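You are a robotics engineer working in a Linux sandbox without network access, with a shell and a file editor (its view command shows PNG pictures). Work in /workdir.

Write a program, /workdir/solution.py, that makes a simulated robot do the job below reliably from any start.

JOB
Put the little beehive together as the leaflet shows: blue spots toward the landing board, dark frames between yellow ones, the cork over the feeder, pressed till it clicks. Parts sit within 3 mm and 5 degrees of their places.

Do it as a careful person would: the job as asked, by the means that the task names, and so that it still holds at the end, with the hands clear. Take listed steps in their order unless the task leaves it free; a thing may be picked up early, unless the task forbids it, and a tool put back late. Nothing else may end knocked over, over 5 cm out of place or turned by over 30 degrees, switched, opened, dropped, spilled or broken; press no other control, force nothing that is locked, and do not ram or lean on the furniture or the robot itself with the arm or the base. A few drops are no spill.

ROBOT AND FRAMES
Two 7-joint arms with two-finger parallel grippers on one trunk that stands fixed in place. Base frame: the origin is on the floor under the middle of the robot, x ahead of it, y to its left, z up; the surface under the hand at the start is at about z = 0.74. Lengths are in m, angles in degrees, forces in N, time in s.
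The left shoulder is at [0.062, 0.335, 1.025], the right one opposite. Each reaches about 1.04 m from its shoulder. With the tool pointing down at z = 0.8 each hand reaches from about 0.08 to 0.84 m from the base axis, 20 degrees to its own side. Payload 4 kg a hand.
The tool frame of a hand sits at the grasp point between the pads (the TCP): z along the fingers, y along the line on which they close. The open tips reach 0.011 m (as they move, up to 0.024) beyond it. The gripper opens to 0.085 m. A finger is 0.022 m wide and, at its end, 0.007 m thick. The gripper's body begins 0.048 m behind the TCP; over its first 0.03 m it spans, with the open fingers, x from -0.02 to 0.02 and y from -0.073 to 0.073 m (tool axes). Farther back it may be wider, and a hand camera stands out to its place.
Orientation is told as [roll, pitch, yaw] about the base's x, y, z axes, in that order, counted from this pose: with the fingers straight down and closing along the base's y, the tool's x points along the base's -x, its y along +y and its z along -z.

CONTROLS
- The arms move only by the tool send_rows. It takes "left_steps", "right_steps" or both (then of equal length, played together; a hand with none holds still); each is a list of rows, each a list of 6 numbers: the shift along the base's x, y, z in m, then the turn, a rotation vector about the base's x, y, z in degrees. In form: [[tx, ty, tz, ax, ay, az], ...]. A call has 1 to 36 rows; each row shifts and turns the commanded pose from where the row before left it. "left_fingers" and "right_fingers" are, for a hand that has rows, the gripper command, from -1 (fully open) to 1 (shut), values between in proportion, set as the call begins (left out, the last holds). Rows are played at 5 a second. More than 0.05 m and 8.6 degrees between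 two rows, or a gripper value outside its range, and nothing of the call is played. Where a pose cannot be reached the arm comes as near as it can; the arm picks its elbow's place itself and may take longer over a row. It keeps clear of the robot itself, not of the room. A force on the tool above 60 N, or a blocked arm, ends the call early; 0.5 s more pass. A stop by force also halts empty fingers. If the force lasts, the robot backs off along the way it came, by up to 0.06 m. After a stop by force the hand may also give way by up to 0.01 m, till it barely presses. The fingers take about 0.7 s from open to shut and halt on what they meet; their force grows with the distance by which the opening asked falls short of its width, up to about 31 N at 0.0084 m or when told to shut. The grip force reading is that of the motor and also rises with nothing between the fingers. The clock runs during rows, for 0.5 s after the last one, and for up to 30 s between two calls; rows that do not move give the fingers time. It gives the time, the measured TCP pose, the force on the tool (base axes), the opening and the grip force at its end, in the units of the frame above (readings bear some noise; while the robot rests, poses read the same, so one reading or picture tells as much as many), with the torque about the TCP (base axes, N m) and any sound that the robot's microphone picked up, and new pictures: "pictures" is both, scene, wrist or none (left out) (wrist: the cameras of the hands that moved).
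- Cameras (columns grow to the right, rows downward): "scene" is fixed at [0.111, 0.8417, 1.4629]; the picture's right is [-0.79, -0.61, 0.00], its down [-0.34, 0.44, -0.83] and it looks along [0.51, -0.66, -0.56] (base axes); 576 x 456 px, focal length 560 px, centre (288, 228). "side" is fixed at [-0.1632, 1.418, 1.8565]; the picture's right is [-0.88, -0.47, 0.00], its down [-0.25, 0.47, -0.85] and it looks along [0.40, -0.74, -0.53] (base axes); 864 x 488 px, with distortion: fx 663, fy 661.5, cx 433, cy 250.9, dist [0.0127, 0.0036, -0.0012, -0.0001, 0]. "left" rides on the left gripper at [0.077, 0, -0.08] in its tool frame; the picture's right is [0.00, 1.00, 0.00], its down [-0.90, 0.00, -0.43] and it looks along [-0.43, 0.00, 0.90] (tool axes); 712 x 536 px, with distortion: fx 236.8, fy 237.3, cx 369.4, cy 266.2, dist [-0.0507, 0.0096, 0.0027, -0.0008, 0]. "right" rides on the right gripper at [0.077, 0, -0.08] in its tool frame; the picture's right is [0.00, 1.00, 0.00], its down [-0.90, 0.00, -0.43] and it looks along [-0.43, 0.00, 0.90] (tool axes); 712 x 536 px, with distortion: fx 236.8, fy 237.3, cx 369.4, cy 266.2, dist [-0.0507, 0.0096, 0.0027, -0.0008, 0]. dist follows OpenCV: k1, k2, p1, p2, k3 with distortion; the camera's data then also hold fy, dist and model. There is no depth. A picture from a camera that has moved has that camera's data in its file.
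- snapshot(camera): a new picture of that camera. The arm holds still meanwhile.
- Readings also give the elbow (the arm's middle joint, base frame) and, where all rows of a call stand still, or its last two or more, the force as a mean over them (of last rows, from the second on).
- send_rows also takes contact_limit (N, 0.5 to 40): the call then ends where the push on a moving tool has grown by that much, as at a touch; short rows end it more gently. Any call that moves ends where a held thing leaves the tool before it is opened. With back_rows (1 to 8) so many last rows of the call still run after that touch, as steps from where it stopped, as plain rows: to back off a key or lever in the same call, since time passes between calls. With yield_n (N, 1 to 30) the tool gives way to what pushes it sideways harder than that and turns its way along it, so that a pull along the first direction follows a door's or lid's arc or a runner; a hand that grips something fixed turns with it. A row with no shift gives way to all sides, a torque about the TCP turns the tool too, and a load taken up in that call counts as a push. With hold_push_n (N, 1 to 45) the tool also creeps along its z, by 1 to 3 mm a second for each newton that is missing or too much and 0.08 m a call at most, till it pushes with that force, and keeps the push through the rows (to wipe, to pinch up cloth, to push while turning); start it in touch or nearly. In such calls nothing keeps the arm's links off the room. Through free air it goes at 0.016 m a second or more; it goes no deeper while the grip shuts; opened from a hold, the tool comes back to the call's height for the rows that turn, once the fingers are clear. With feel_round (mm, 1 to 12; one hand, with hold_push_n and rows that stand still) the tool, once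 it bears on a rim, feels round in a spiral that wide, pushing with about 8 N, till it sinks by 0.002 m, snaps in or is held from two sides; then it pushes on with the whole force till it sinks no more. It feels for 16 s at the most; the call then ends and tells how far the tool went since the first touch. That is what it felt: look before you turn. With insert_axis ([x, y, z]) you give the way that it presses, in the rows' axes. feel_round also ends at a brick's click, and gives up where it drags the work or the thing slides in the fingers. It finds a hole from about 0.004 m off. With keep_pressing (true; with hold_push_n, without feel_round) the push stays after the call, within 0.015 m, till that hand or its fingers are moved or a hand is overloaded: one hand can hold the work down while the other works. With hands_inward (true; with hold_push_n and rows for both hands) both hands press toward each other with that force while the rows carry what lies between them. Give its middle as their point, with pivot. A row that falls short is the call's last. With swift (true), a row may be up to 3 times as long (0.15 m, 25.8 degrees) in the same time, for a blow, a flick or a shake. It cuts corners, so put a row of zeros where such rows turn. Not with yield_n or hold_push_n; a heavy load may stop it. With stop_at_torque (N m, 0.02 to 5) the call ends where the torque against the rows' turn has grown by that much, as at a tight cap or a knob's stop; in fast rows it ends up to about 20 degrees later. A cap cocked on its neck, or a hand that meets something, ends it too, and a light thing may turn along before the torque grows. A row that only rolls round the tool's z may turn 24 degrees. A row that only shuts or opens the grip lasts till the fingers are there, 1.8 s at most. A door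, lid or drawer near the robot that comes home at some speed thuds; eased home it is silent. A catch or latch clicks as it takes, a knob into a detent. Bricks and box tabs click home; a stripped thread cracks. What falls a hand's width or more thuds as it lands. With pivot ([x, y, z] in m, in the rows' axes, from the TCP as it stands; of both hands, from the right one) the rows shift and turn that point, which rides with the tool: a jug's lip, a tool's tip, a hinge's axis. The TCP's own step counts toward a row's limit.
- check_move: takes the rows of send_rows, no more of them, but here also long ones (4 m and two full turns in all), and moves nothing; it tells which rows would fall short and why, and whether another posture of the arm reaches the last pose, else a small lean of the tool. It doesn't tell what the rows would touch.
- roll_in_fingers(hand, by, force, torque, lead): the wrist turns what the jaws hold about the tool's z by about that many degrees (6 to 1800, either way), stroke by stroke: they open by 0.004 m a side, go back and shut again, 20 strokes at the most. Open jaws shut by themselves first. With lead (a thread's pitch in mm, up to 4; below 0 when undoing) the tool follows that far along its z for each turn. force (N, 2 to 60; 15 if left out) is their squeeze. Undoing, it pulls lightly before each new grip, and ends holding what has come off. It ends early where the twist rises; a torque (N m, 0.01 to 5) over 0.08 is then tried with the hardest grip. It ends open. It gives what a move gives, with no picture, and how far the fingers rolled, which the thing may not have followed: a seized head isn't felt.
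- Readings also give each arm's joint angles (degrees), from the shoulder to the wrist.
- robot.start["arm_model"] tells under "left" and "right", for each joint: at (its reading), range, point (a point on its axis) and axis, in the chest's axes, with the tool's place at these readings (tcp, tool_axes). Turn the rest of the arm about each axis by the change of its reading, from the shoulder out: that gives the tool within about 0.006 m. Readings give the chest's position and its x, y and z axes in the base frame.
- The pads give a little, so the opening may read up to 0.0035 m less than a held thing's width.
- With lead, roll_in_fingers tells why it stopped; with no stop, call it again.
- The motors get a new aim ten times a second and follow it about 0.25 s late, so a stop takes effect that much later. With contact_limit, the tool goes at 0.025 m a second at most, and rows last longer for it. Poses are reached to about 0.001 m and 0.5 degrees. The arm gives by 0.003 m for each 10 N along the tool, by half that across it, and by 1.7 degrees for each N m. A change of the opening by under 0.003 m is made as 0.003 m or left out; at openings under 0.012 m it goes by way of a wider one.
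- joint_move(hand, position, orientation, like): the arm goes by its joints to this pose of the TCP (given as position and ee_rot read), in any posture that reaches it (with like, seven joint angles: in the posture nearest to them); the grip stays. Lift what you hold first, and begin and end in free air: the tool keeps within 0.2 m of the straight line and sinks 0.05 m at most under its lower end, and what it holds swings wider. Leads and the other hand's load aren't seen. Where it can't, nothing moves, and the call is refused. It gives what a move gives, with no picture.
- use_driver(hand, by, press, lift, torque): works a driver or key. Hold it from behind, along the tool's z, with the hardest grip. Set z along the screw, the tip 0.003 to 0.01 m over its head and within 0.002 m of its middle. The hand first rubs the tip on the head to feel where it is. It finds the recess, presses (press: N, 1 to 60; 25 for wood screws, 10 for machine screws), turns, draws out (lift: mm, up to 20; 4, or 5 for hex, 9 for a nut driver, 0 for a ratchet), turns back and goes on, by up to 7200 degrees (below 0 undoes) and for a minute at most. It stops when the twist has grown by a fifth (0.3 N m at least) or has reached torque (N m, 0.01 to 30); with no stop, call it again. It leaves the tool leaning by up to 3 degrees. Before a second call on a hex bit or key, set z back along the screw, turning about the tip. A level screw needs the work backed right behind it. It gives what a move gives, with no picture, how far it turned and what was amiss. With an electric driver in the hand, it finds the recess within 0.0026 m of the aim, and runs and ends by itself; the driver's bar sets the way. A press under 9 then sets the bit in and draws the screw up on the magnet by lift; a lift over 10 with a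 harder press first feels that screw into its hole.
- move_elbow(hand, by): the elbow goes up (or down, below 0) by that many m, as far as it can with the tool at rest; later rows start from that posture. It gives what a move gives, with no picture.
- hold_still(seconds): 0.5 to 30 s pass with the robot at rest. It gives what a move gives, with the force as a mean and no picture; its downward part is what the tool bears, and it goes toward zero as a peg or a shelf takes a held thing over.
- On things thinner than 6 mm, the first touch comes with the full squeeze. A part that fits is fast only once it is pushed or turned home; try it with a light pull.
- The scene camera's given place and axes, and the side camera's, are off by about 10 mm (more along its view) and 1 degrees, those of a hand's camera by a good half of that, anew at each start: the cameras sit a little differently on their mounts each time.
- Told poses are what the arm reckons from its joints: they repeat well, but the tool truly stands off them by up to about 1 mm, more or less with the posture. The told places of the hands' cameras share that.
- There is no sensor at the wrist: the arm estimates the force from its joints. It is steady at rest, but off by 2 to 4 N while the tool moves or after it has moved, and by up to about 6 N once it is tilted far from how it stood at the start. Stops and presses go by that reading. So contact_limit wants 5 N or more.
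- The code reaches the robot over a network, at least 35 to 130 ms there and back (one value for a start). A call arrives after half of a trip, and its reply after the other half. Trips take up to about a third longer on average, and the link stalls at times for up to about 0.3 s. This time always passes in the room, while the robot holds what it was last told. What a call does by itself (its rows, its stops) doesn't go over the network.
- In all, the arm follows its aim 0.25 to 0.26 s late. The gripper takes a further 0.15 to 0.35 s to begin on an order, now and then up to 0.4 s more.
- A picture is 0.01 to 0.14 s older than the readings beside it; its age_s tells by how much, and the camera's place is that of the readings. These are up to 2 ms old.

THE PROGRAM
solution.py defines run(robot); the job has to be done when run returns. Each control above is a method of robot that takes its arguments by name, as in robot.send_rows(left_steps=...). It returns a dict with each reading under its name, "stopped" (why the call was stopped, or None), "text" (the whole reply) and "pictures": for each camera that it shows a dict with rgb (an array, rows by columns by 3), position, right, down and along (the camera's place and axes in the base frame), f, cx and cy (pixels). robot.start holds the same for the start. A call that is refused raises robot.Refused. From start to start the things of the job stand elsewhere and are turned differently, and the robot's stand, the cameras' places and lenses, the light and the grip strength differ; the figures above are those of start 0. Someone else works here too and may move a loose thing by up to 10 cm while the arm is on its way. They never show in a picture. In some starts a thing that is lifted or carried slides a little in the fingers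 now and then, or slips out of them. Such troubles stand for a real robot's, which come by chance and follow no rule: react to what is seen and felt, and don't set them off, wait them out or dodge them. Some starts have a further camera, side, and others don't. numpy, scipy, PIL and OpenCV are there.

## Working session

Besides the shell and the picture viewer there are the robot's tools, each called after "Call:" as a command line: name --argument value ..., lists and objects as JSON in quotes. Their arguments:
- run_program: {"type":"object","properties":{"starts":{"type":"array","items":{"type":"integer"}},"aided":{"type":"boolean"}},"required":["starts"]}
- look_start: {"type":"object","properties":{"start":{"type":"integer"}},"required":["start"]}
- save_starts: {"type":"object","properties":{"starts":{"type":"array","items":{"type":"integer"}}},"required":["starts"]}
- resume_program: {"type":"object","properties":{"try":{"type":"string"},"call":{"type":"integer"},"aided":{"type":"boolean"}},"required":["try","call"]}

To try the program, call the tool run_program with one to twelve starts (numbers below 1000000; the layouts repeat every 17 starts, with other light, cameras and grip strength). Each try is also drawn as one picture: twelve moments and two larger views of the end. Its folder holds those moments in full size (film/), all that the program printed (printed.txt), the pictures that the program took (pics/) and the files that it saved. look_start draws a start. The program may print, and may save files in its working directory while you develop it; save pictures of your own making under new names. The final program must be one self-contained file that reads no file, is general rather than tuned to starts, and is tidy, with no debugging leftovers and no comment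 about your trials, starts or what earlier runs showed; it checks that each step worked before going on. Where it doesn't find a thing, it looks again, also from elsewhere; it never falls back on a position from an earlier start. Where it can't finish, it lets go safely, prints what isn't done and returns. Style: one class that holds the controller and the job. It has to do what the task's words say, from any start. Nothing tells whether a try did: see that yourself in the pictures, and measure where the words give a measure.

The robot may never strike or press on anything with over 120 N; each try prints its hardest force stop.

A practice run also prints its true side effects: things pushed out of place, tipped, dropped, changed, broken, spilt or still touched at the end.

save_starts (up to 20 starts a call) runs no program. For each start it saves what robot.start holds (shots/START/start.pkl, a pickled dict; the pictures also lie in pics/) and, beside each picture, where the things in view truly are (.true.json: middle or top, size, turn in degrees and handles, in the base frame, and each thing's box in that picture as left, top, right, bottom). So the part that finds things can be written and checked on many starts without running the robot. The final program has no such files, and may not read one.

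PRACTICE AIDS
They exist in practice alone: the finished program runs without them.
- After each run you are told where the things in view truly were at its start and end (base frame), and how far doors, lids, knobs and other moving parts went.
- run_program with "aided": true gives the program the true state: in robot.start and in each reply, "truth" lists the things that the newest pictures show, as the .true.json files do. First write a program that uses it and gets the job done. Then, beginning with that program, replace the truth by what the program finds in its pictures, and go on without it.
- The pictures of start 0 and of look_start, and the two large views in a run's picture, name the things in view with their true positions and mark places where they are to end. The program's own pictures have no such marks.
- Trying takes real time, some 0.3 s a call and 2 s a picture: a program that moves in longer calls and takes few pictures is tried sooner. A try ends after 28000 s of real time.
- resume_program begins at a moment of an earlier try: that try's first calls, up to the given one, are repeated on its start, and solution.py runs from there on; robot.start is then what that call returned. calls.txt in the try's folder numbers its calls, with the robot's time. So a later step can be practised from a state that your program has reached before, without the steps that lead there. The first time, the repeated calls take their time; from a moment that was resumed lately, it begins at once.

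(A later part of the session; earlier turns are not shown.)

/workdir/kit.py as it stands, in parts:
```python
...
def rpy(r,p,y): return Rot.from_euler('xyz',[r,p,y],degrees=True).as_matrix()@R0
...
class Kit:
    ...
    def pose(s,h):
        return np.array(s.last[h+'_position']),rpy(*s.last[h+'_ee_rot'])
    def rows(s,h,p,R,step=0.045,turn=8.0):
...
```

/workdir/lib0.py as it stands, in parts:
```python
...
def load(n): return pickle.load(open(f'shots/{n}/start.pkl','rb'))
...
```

```bash
cd /workdir; cat > meas.py <<'E'
import pickle,glob,cv2,numpy as np,os
from scipy.spatial.transform import Rotation as Rot
from scipy.optimize import least_squares
from kit import rpy
np.set_printoptions(precision=4,suppress=True,linewidth=200)
al=np.array([-0.43,0,0.9028]); al/=np.linalg.norm(al)
MR=np.array([[0,1,0],np.cross(al,[0,1,0]),al]).T
MP=np.array([0.077,0,-0.0797])
def T(R=np.eye(3),p=(0,0,0)):
    M=np.eye(4); M[:3,:3]=R; M[:3,3]=p; return M
def exp6(v): return T(Rot.from_rotvec(v[3:]).as_matrix(),v[:3])
def ap(M,P): return P@M[:3,:3].T+M[:3,3]
def flat(x,y,yaw,z=0.74): return T(Rot.from_euler('z',yaw,degrees=True).as_matrix(),[x,y,z])
class Pic:
    def __init__(s,f,usecam=False):
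        d=pickle.load(open(f,'rb')); s.d=d; s.name=os.path.basename(f)[:-4]
        s.rgb=d['rgb']; s.im=cv2.GaussianBlur(s.rgb.astype(np.float32),(0,0),0.6)
        s.tool=T(rpy(*d['rot']),d['tcp'])
        s.cam0=s.tool@T(MR,MP)
        if usecam: s.cam0=T(Rot.from_matrix(np.array([d['right'],d['down'],d['along']]).T).as_matrix(),d['position'])
        s.cam=s.cam0
    def proj(s,P,cam=None):
        cam=s.cam if cam is None else cam
        q=(P-cam[:3,3])@cam[:3,:3]; z=np.maximum(q[:,2],1e-3); x=q[:,0]/z; y=q[:,1]/z
        k1,k2,p1,p2,_=s.d['dist']; r=np.minimum(x*x+y*y,6); k=1+k1*r+k2*r*r
        return np.c_[s.d['f']*(x*k+2*p1*x*y+p2*(r+2*x*x))+s.d['cx'],s.d['fy']*(y*k+p1*(r+2*y*y)+2*p2*x*y)+s.d['cy']]+PIX
    def ray(s,uv):
        K=np.array([[s.d['f'],0,s.d['cx']],[0,s.d['fy'],s.d['cy']],[0,0,1]])
        n=cv2.undistortPointsIter((np.array(uv,float)-PIX).reshape(-1,1,2),K,s.d['dist'],None,None,(3,50,1e-9)).reshape(-1,2)
        return np.c_[n,np.ones(len(n))]@s.cam[:3,:3].T
    def ortho(s,M,x0,x1,y0,y1,res=0.00025):
        X,Y=np.meshgrid(np.arange(x0,x1,res),np.arange(y1,y0,-res))
        uv=s.proj(ap(M,np.c_[X.ravel(),Y.ravel(),0*X.ravel()])).astype(np.float32).reshape(*X.shape,2)
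        return cv2.remap(s.rgb,uv[...,0],uv[...,1],cv2.INTER_CUBIC)
PIX=np.zeros(2)
def rect(x0,x1,y0,y1,z):
    c=[(x0,y0,z),(x1,y0,z),(x1,y1,z),(x0,y1,z)]
    return [(c[i],c[(i+1)%4]) for i in range(4)]
def circ(x,y,z,r,n=24):
    c=[(x+r*np.cos(a),y+r*np.sin(a),z) for a in np.linspace(0,2*np.pi,n+1)]
    return list(zip(c,c[1:]))
def hidden(P,C,boxes,eps=0.0003):
    h=np.zeros(len(P),bool); d=C-P; d=np.where(abs(d)<1e-9,1e-9,d)
    for b in boxes:
        lo=np.array(b[0::2])+eps; hi=np.array(b[1::2])-eps
        a=(lo-P)/d; c=(hi-P)/d
        t0=np.minimum(a,c).max(1); t1=np.maximum(a,c).min(1)
        h|=(t1>np.maximum(t0,0))&(t0<1)
    return h
def grip_boxes(gap):
    g=gap/2; tip=0.026
    out=[(-.04,.04,-.05,.05,-.2,-.045)]
    tip=0.011+0.013*min(1,(0.085-gap)/0.05)+0.003
    for s in(-1,1):
        a,b=sorted((s*(g-.003),s*(g+.014))); out.append((-.014,.014,a,b,-.06,tip))
        a,b=sorted((s*(g-.016),s*(g+.036))); out.append((-.022,.022,a,b,-.08,tip-.03))
    return out
def search(pic,uv,n,R,minc=3.0):
    t=np.c_[-n[:,1],n[:,0]]; k=np.arange(-R-1.5,R+1.6,0.5); pr=0
    for o in(-1.5,-.5,.5,1.5):
        q=(uv[:,None]+o*t[:,None]+k[None,:,None]*n[:,None]).astype(np.float32)
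        pr=pr+cv2.remap(pic.im,q[...,0],q[...,1],cv2.INTER_LINEAR)/4
    g=np.linalg.norm(pr[:,2:]-pr[:,:-2],axis=2); k=k[1:-1]
    pk=(g[:,1:-1]>=g[:,:-2])&(g[:,1:-1]>g[:,2:])
    sc=pk*np.minimum(g[:,1:-1],60)*np.exp(-.5*(k[1:-1]/(R*.7))**2)
    i=sc.argmax(1)+1; r=np.arange(len(uv))
    a,b,c=g[r,i-1],g[r,i],g[r,i+1]
    off=k[i]+.25*(a-c)/np.minimum(a-2*b+c,-1e-6)
    return off,(sc.max(1)>minc)*b
def fit(pics,model,par,free,ranges=(8,5,3,2,2),picsig=(0.0004,0.0012),verbose=True,step=0.004):
    """model(par)->list of (name,pose,edges,boxes)"""
    par=dict(par)
    for p in pics:
        if not hasattr(p,'dv'): p.dv=np.zeros(6)
    def cams(par): 
        return {h:exp6(np.array([par.get(h[0]+'c%d'%i,0) for i in range(6)])) for h in('left','right')}
    def pts(par,idx=None):
        out=[];ends=[]
        for nm,M,E,B in model(par):
            E=np.array(E,float); ends.append(np.stack([ap(M,E[:,0]),ap(M,E[:,1])],1))
        return np.concatenate(ends)
    for R in ranges:
        E=pts(par); L=np.linalg.norm(E[:,1]-E[:,0],axis=1)
        ei=np.concatenate([[i]*max(1,int(l/step)) for i,l in enumerate(L)])
        et=np.concatenate([(np.arange(max(1,int(l/step)))+.5)/max(1,int(l/step)) for l in L])[:,None]
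        P=E[ei,0]*(1-et)+E[ei,1]*et; D=(E[ei,1]-E[ei,0])/L[ei,None]
        obs=[]; cs=cams(par); parts=model(par)
        for p in pics:
            p.cam=p.cam0@cs[p.d['hand']]@exp6(p.dv); C=p.cam[:3,3]
            q=(P-C)@p.cam[:3,:3]; uv=p.proj(P)
            ok=(q[:,2]>.03)&(np.hypot(q[:,0],q[:,1])<1.9*q[:,2])&(uv[:,0]>12)&(uv[:,0]<700)&(uv[:,1]>12)&(uv[:,1]<524)&(np.linalg.norm(q,axis=1)<0.38)
            for nm,M,_,B in parts:
                Mi=np.linalg.inv(M); ok&=~hidden(ap(Mi,P),ap(Mi,C),B)
            Mi=np.linalg.inv(p.tool); ok&=~hidden(ap(Mi,P),ap(Mi,C),grip_boxes(p.d['gap']))
            ii=np.where(ok)[0]; p.drawn=(uv[ii],None,None)
            if len(ii)<3: obs.append(None); continue
            t=p.proj(P[ii]+D[ii]*1e-3)-uv[ii]; t/=np.linalg.norm(t,axis=1)[:,None]; n=np.c_[t[:,1],-t[:,0]]
            off,st=search(p,uv[ii],n,R)
            g=st>0; p.drawn=(uv[ii],off,g,n,ei[ii])
            obs.append((ii[g],n[g],((uv[ii]+off[:,None]*n)*n).sum(1)[g]))
        def res(par,dvs):
            E=pts(par); P=E[ei,0]*(1-et)+E[ei,1]*et; cs=cams(par); out=[]
            for p,o,dv in zip(pics,obs,dvs):
                if o is None: out.append(np.zeros(0)); continue
                out.append((p.proj(P[o[0]],p.cam0@cs[p.d['hand']]@exp6(dv))*o[1]).sum(1)-o[2])
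            return out
        for it in range(4):
            dvs=[p.dv for p in pics]; r0l=res(par,dvs); r0=np.concatenate(r0l)
            J=np.zeros((len(r0),len(free)+6*len(pics)),np.float32)
            for j,k in enumerate(free):
                h=1e-3 if 'yaw' in k or 'deg' in k else 1e-5
                J[:,j]=(np.concatenate(res({**par,k:par.get(k,0)+h},dvs))-r0)/h
            st=np.r_[0,np.cumsum([len(r) for r in r0l])]
            for j in range(6):
                rl=res(par,[d+np.eye(6)[j]*1e-5 for d in dvs])
                for i in range(len(pics)): J[st[i]:st[i+1],len(free)+6*i+j]=(rl[i]-r0l[i])/1e-5
            c=max(.4,R*.2); w=1/(1+(r0/c)**2)/ (1.0**2)/4
            H=(J.T@(J*w[:,None].astype(np.float32))).astype(float); g=J.T@(w*r0)
            pw=np.r_[[1/(5.**2) if 'yaw' in k or 'deg' in k else 1/.01**2 for k in free],np.tile([1/picsig[0]**2]*3+[1/picsig[1]**2]*3,len(pics))]
            g[len(free):]+=pw[len(free):]*np.concatenate(dvs)
            dx=-np.linalg.solve(H+np.diag(pw),g)
            for j,k in enumerate(free): par[k]=par.get(k,0)+dx[j]
            for i,p in enumerate(pics): p.dv=p.dv+dx[len(free)+6*i:][:6]
        if verbose: print('R',R,'n',len(r0),'med',np.median(abs(r0)).round(3),'inl',(abs(r0)<.7).mean().round(2))
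    cs=cams(par)
    for p in pics: p.cam=p.cam0@cs[p.d['hand']]@exp6(p.dv)
    sd=np.sqrt(np.diag(np.linalg.inv(H+np.diag(pw))))
    if verbose: print('; '.join('%s %.2f±%.2f'%((k,par[k],s) if 'yaw' in k or 'deg' in k else (k,par[k]*1e3,s*1e3)) for k,s in zip(free,sd)))
    return par
def draw(pics,names,out,scale=2,crop=(0,380,110,610),cols=2):
    ims=[]
    for nm in names:
        p=[p for p in pics if p.name==nm][0]
        im=cv2.resize((255*(p.rgb[...,::-1]/255.)**.8).astype(np.uint8),None,fx=scale,fy=scale,interpolation=cv2.INTER_CUBIC)
        uv,off,g=p.drawn[:3]
        for i,u in enumerate(uv):
            col=(0,0,255) if off is None or not g[i] else (0,255,0) if abs(off[i])<.7 else (255,0,255)
            cv2.circle(im,tuple(np.round(((u+.5)*scale-.5)*16).astype(int)),16,col,-1,cv2.LINE_AA,4)
        ims.append(im[int(crop[0]*scale):int(crop[1]*scale),int(crop[2]*scale):int(crop[3]*scale)][::-1,::-1])
    while len(ims)%cols: ims.append(ims[0]*0)
    cv2.imwrite(out,np.vstack([np.hstack(ims[i:i+cols]) for i in range(0,len(ims),cols)]))
def grid(im,x0,y1,res,step=0.01):
    im=im[...,::-1].copy(); H,W=im.shape[:2]
    for x in np.arange(np.ceil(x0/step)*step,x0+W*res,step):
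        u=int(round((x-x0)/res)); im[::4,min(u,W-1)]=(0,0,255); cv2.putText(im,'%d'%round(x*1e3),(u+1,10),0,.33,(255,255,255),1)
    for y in np.arange(np.floor(y1/step)*step,y1-H*res,-step):
        v=int(round((y1-y)/res)); im[min(v,H-1),::4]=(0,0,255); cv2.putText(im,'%d'%round(y*1e3),(0,v-1),0,.33,(255,255,255),1)
    return im
E
cat > m1.py <<'E'
from meas import *
pics={p.name:p for p in map(Pic,sorted(glob.glob('runs/004_start7/*.pkl')))}
res=.0004
a=grid(pics['fl_top'].ortho(flat(.6,.217,-90,.772),-.15,.15,-.09,.09,res),-.15,.09,res)
b=grid(pics['bo_top3'].ortho(flat(.381,.438,-77,.843),-.15,.15,-.09,.09,res),-.15,.09,res)
c=grid(pics['co_top'].ortho(flat(.538,-.044,-92,.752),-.15,.15,-.09,.09,res),-.15,.09,res)
d=grid(pics['sl_top'].ortho(flat(.373,.208,-90,.75),-.15,.15,-.09,.09,res),-.15,.09,res)
cv2.imwrite('pics/s1.png',np.vstack([np.hstack([a,b]),np.hstack([c,d])]))
E
python3 m1.py
```

```text
(no output)
```

View /workdir/pics/s1.png

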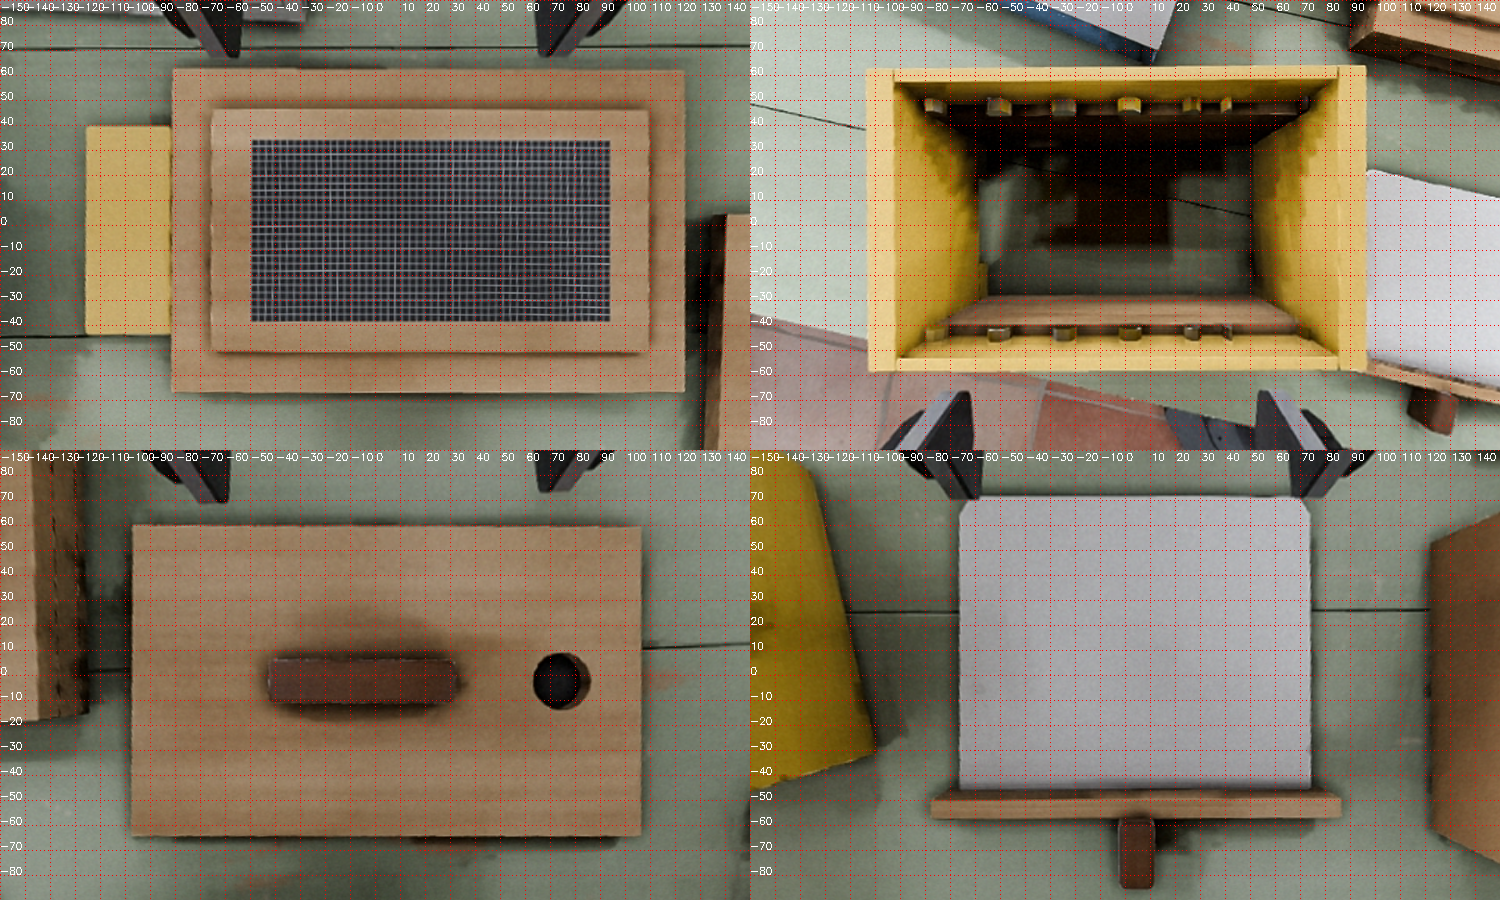

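```bash
cd /workdir; cat > m2.py <<'E'
from meas import *
import sys, meas
usecam=len(sys.argv)>1 and sys.argv[1]=='1'
pics=[Pic(f,usecam) for f in sorted(glob.glob('runs/004_start7/*.pkl'))]
par=dict(fx=.6,fy=.217-.0185,fyaw=-90,fl=.111,fw=.07,fh=.028,ml=.075,mw=.038,mh=.032,
 bx=.381,by=.438,byaw=-77,bl=.105,bw=.064,bh=.103,bil=.094,biw=.059,
 cx=.538,cy=-.044,cyaw=-92,cl=.105,cw=.064,ch=.012,hx=.075,hr=.012,lc0=0.002,lc2=-.007,lc1=0.002,tz=.74)
def model(p):
    g=lambda s:[p[k] for k in s.split()]
    fl,fw,fh,ml,mw,mh=g('fl fw fh ml mw mh'); bl,bw,bh,bil,biw=g('bl bw bh bil biw'); cl,cw,ch,hx,hr=g('cl cw ch hx hr')
    return [('floor',flat(*g('fx fy fyaw')),rect(-fl,fl,-fw,fw,fh)+rect(-ml,ml,-mw,mw,mh),[(-fl,fl,-fw,fw,0,fh)]),
      ('body',flat(*g('bx by byaw')),rect(-bl,bl,-bw,bw,bh)+rect(-bil,bil,-biw,biw,bh),[(-bl,bl,-bw,bw,0,bh)]),
      ('cover',flat(*g('cx cy cyaw')),rect(-cl,cl,-cw,cw,ch)+circ(hx,0,ch,hr),[(-cl,cl,-cw,cw,0,ch)]),
      ('rack',flat(.37,-.072,0),[((0,0,0),(0,0,.001))],[(-.062,.062,-.135,.135,0,.09)]),
      ('roof',flat(.581,.542,-99),[((0,0,0),(0,0,.001))],[(-.118,.118,-.078,.078,0,.07)])]
C=['lc%d'%i for i in range(6)]
par=fit(pics,model,par,'fx fy fyaw bx by byaw cx cy cyaw ch'.split()+C,ranges=(10,8,6),picsig=(1e-4,3e-4))
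par=fit(pics,model,par,[k for k in par if k not in C+['tz']]+C,ranges=(5,4,3,2,2))
print(np.array([p.dv for p in pics]).std(0)*1e3)
pickle.dump((par,{p.name:p.dv for p in pics}),open('m2.pkl','wb'))
draw(pics,['fl_top','fl_slot2','bo_top3','bo_0','co_top','co_270'],'pics/s1.png',scale=1.6)
E
time python3 m2.py 1; python3 m2.py 0
```

```text
R 10 n 5798 med 0.588 inl 0.56
R 8 n 5736 med 0.504 inl 0.64
R 6 n 5707 med 0.486 inl 0.66
fx 600.64±0.07; fy 197.64±0.09; fyaw -90.49±0.05; bx 381.63±0.06; by 437.33±0.08; byaw -77.06±0.05; cx 538.92±0.08; cy -45.23±0.09; cyaw -92.53±0.05; ch 14.44±0.11; lc0 4.86±0.12; lc1 3.81±0.12; lc2 -7.13±0.06; lc3 -4.53±0.59; lc4 -6.61±0.50; lc5 4.55±0.33
R 5 n 5726 med 0.152 inl 0.91
R 4 n 5700 med 0.134 inl 0.93
R 3 n 5695 med 0.127 inl 0.95
R 2 n 5689 med 0.121 inl 0.95
R 2 n 5688 med 0.121 inl 0.95
fx 600.69±0.17; fy 197.40±0.17; fyaw -90.53±0.06; fl 111.00±0.15; fw 69.89±0.10; fh 26.49±0.37; ml 74.77±0.14; mw 37.74±0.09; mh 32.03±0.37; bx 381.93±0.15; by 437.29±0.17; byaw -77.09±0.06; bl 104.74±0.17; bw 63.82±0.10; bh 102.76±0.34; bil 93.06±0.15; biw 58.01±0.10; cx 538.86±0.18; cy -45.53±0.19; cyaw -92.56±0.07; cl 104.97±0.13; cw 63.94±0.10; ch 13.64±0.39; hx 72.10±0.24; hr 11.96±0.17; lc0 4.77±0.18; lc1 3.47±0.28; lc2 -6.24±0.28; lc3 -4.28±0.75; lc4 -6.27±0.71; lc5 4.78±0.59
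[0.0694 0.0759 0.0852 0.1589 0.1611 0.1511]
R 10 n 5795 med 0.58 inl 0.58
R 8 n 5687 med 0.484 inl 0.65
R 6 n 5690 med 0.459 inl 0.67
fx 600.11±0.07; fy 198.14±0.09; fyaw -90.51±0.05; bx 381.00±0.06; by 437.95±0.08; byaw -77.05±0.05; cx 538.30±0.08; cy -44.71±0.09; cyaw -92.53±0.05; ch 14.60±0.11; lc0 4.80±0.12; lc1 3.81±0.12; lc2 -7.07±0.06; lc3 -4.59±0.59; lc4 -6.20±0.50; lc5 4.96±0.32
R 5 n 5703 med 0.155 inl 0.91
R 4 n 5708 med 0.138 inl 0.92
R 3 n 5705 med 0.13 inl 0.94
R 2 n 5695 med 0.125 inl 0.95
R 2 n 5693 med 0.123 inl 0.95
fx 600.12±0.17; fy 197.96±0.17; fyaw -90.52±0.06; fl 111.03±0.15; fw 69.91±0.10; fh 26.98±0.37; ml 74.77±0.14; mw 37.74±0.09; mh 32.51±0.37; bx 381.27±0.15; by 437.90±0.17; byaw -77.08±0.06; bl 104.82±0.17; bw 63.89±0.10; bh 103.03±0.34; bil 93.09±0.15; biw 58.06±0.10; cx 538.31±0.18; cy -44.96±0.19; cyaw -92.56±0.07; cl 104.95±0.13; cw 63.94±0.10; ch 14.16±0.39; hx 72.09±0.24; hr 11.96±0.17; lc0 4.77±0.18; lc1 3.66±0.28; lc2 -6.51±0.28; lc3 -4.59±0.75; lc4 -6.03±0.71; lc5 5.05±0.59
[0.076  0.0638 0.0733 0.1266 0.2129 0.1675]
real	0m3.841s
user	0m6.547s
sys	0m0.191s
```

View /workdir/pics/s1.png

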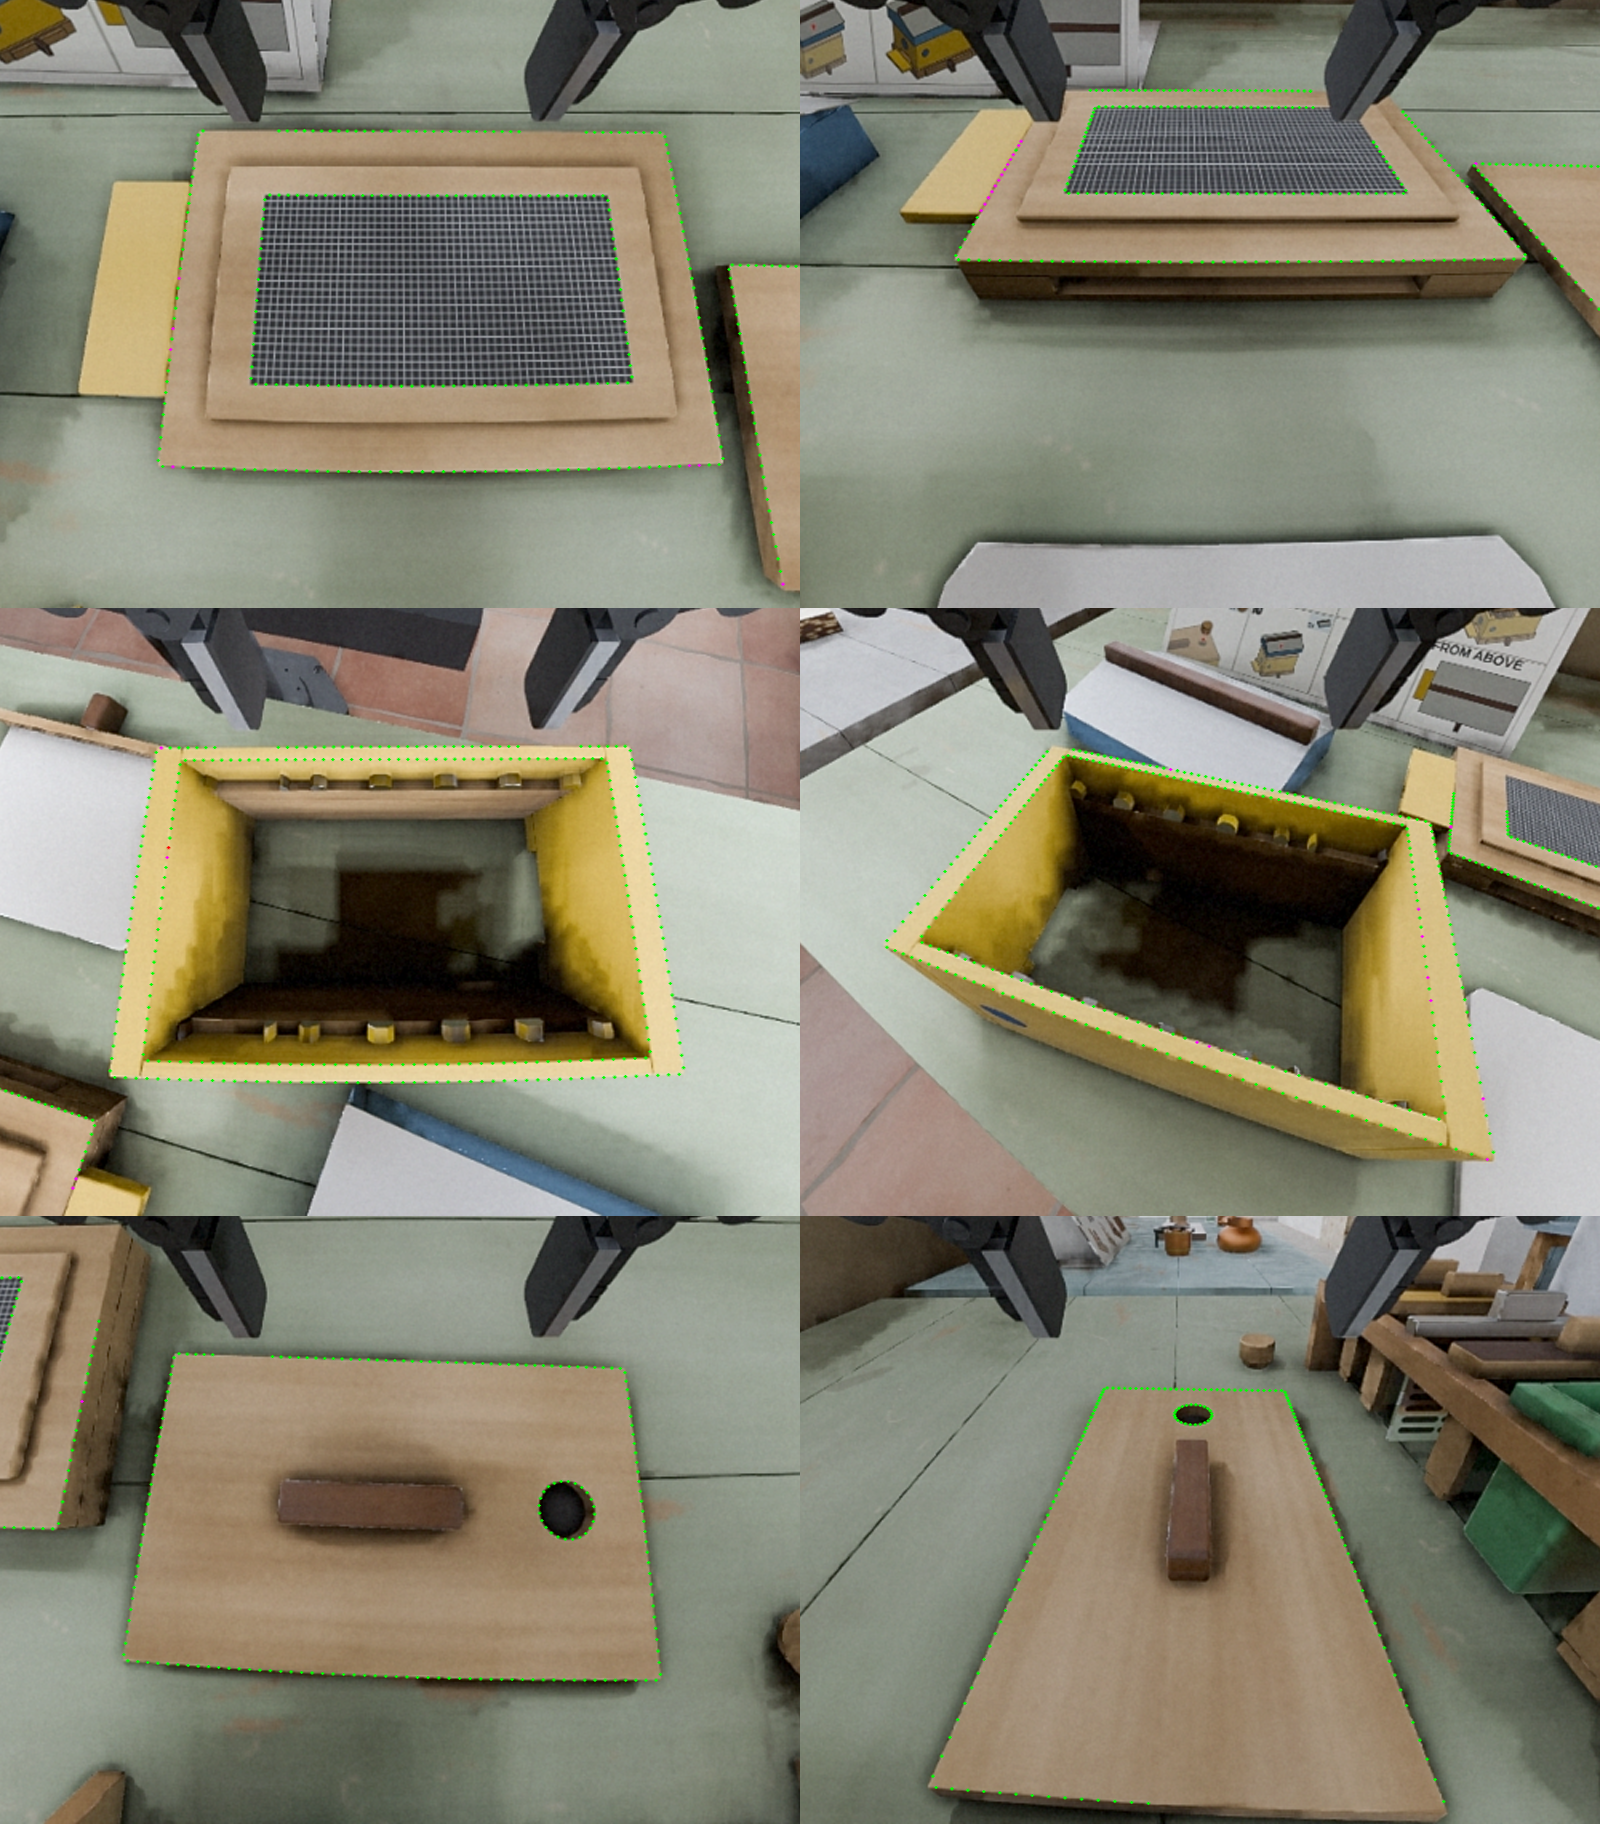

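```bash
cd /workdir; cat > m3.py <<'E'
from meas import *
pics={p.name:p for p in map(Pic,sorted(glob.glob('runs/004_start7/*.pkl')))}
par,dv=pickle.load(open('m2.pkl','rb'))
for n,p in pics.items(): p.cam=p.cam0@exp6(np.array([par['lc%d'%i] for i in range(6)]))@exp6(dv[n])
F=flat(par['fx'],par['fy'],par['fyaw']); B=flat(par['bx'],par['by'],par['byaw']); Cv=flat(par['cx'],par['cy'],par['cyaw'])
def XZ(y): return T(np.array([[1,0,0],[0,0,1],[0,-1,0.]]).T,[0,y,0])
def YZ(x): return T(np.array([[0,1,0],[0,0,1],[1,0,0.]]).T,[x,0,0])
def XY(z): return T(p=[0,0,z])
def O(n,M,x0,x1,y0,y1,res=.00015,g=.6): 
    im=pics[n].ortho(M,x0,x1,y0,y1,res); return grid((255*(im/255.)**g).astype(np.uint8),x0,y1,res)
def stack(L):
    w=max(i.shape[1] for i in L); return np.vstack([np.pad(i,((0,4),(0,w-i.shape[1]),(0,0))) for i in L])
if __name__=='__main__':
  cv2.imwrite('pics/s1.png',stack([O('fl_slot',F@XZ(-.07),-.12,.12,-.005,.04),O('fl_slot',F@XY(.008),-.12,.12,-.08,-.02),O('bo_180',B@XZ(-.052),-.11,.11,.05,.11),O('bo_top3',B@XY(.086),-.11,.11,-.07,-.03),O('bo_top3',B@XY(.086),-.11,.11,.03,.07)]))
E
python3 m3.py
```

```text
(no output)
```

View /workdir/pics/s1.png

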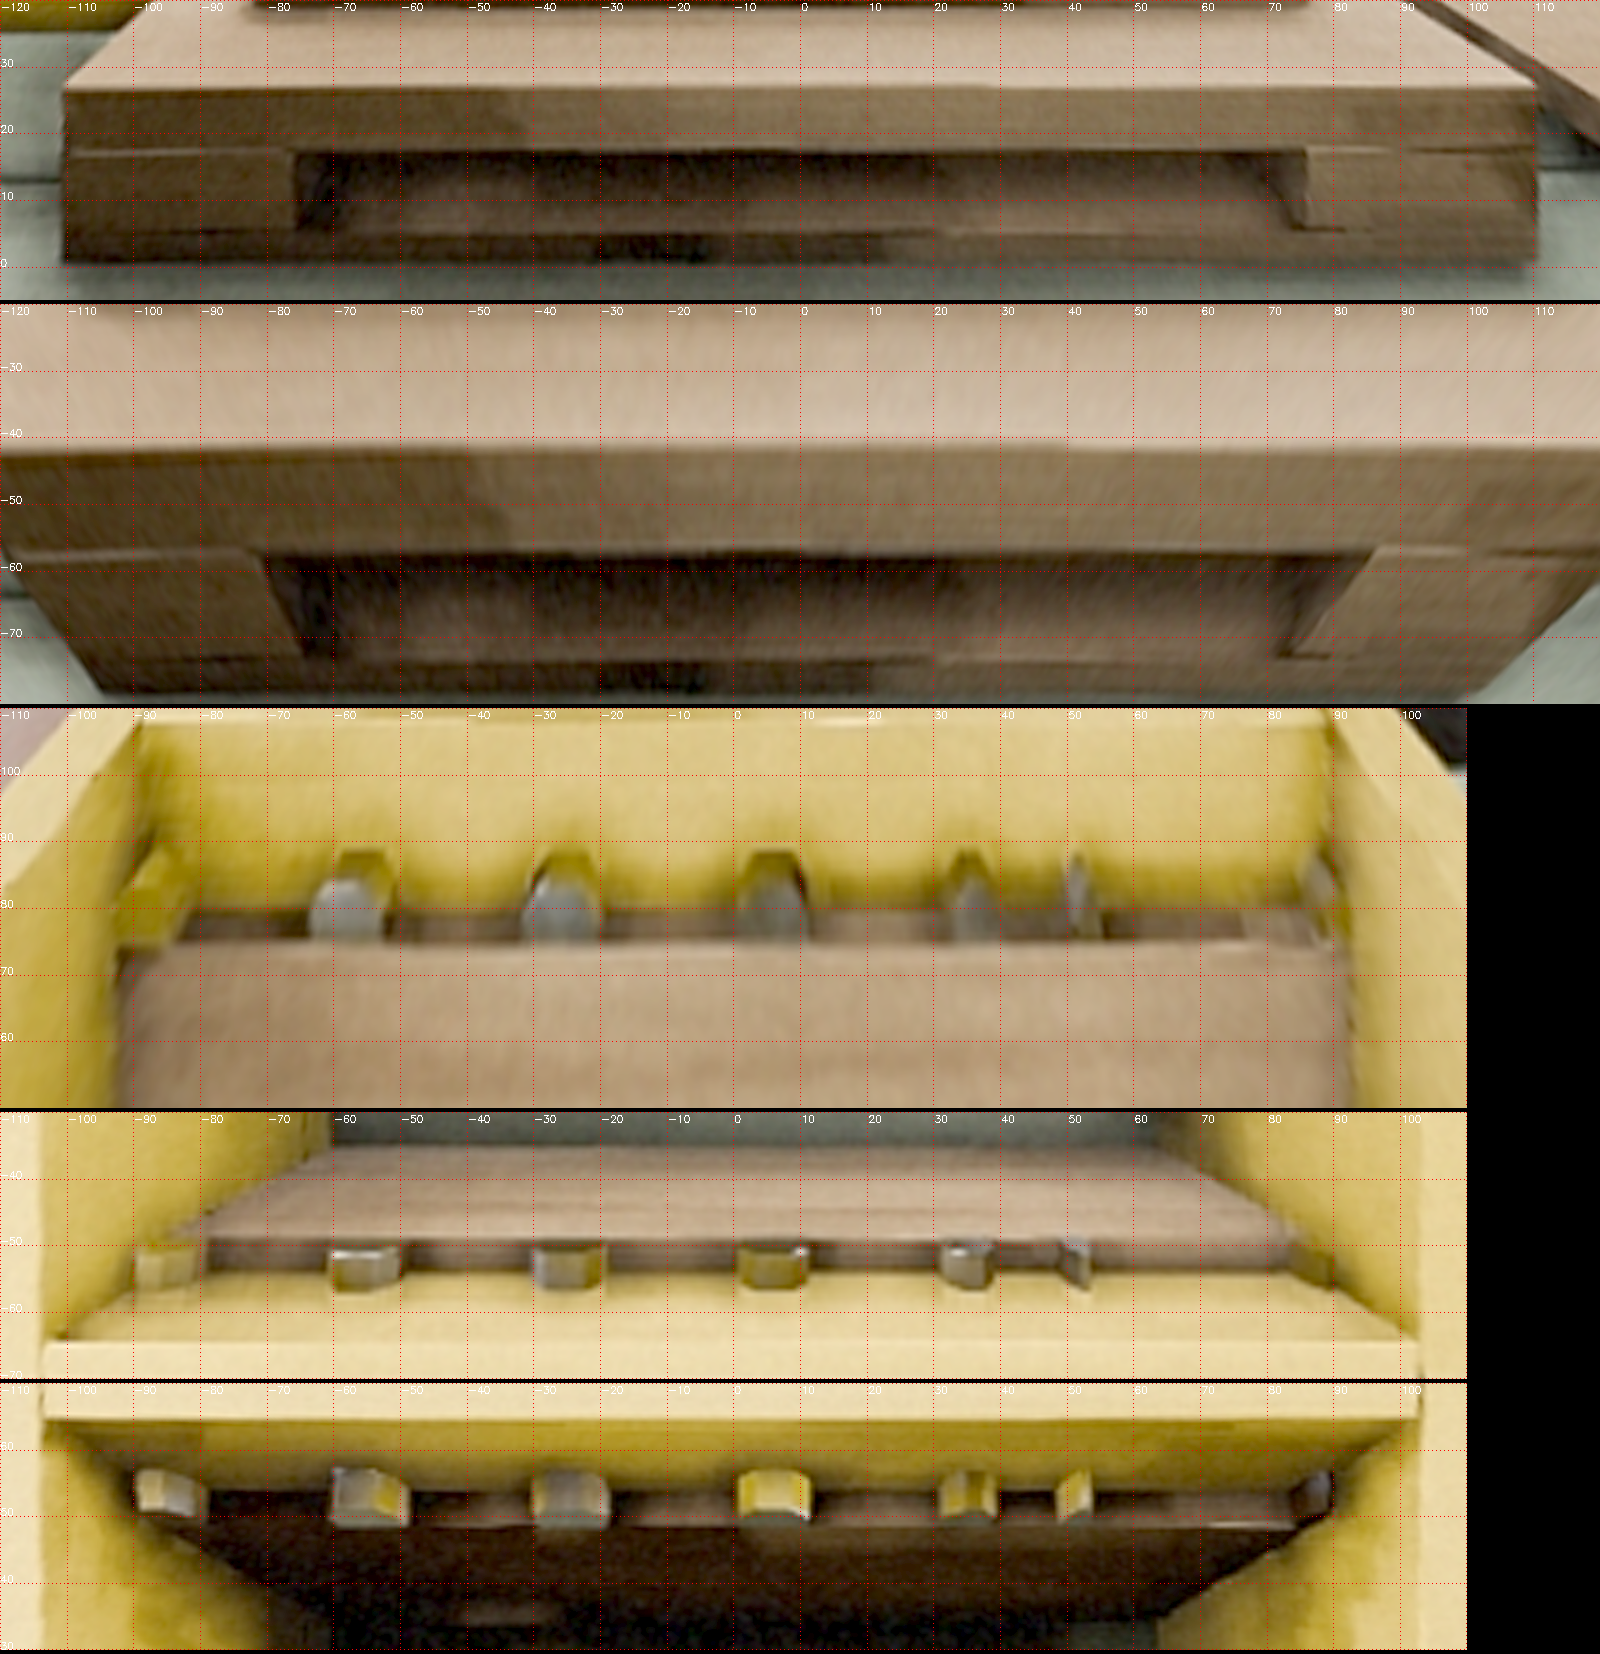

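```bash
cd /workdir; cat > m4.py <<'E'
from m3 import *
S=flat(.373,.208,-90); Ra=flat(.37,-.072,-90); Ro=flat(.581,.542,-99)
cv2.imwrite('pics/s1.png',stack([O('ra_top',Ra@XY(.085),-.15,.15,-.07,.07,.0002),O('ra_0',Ra@XZ(-.057),-.15,.15,.05,.11,.0002),O('ra_top',Ra@XY(.098),-.15,.15,-.03,.03,.0002),np.hstack([O('sl_90',S@YZ(.072),-.09,.09,-.01,.05,.0002),O('sl_90',S@YZ(.006),-.09,.0,-.01,.05,.0002)])]))
E
python3 m4.py
```

```text
(no output)
```

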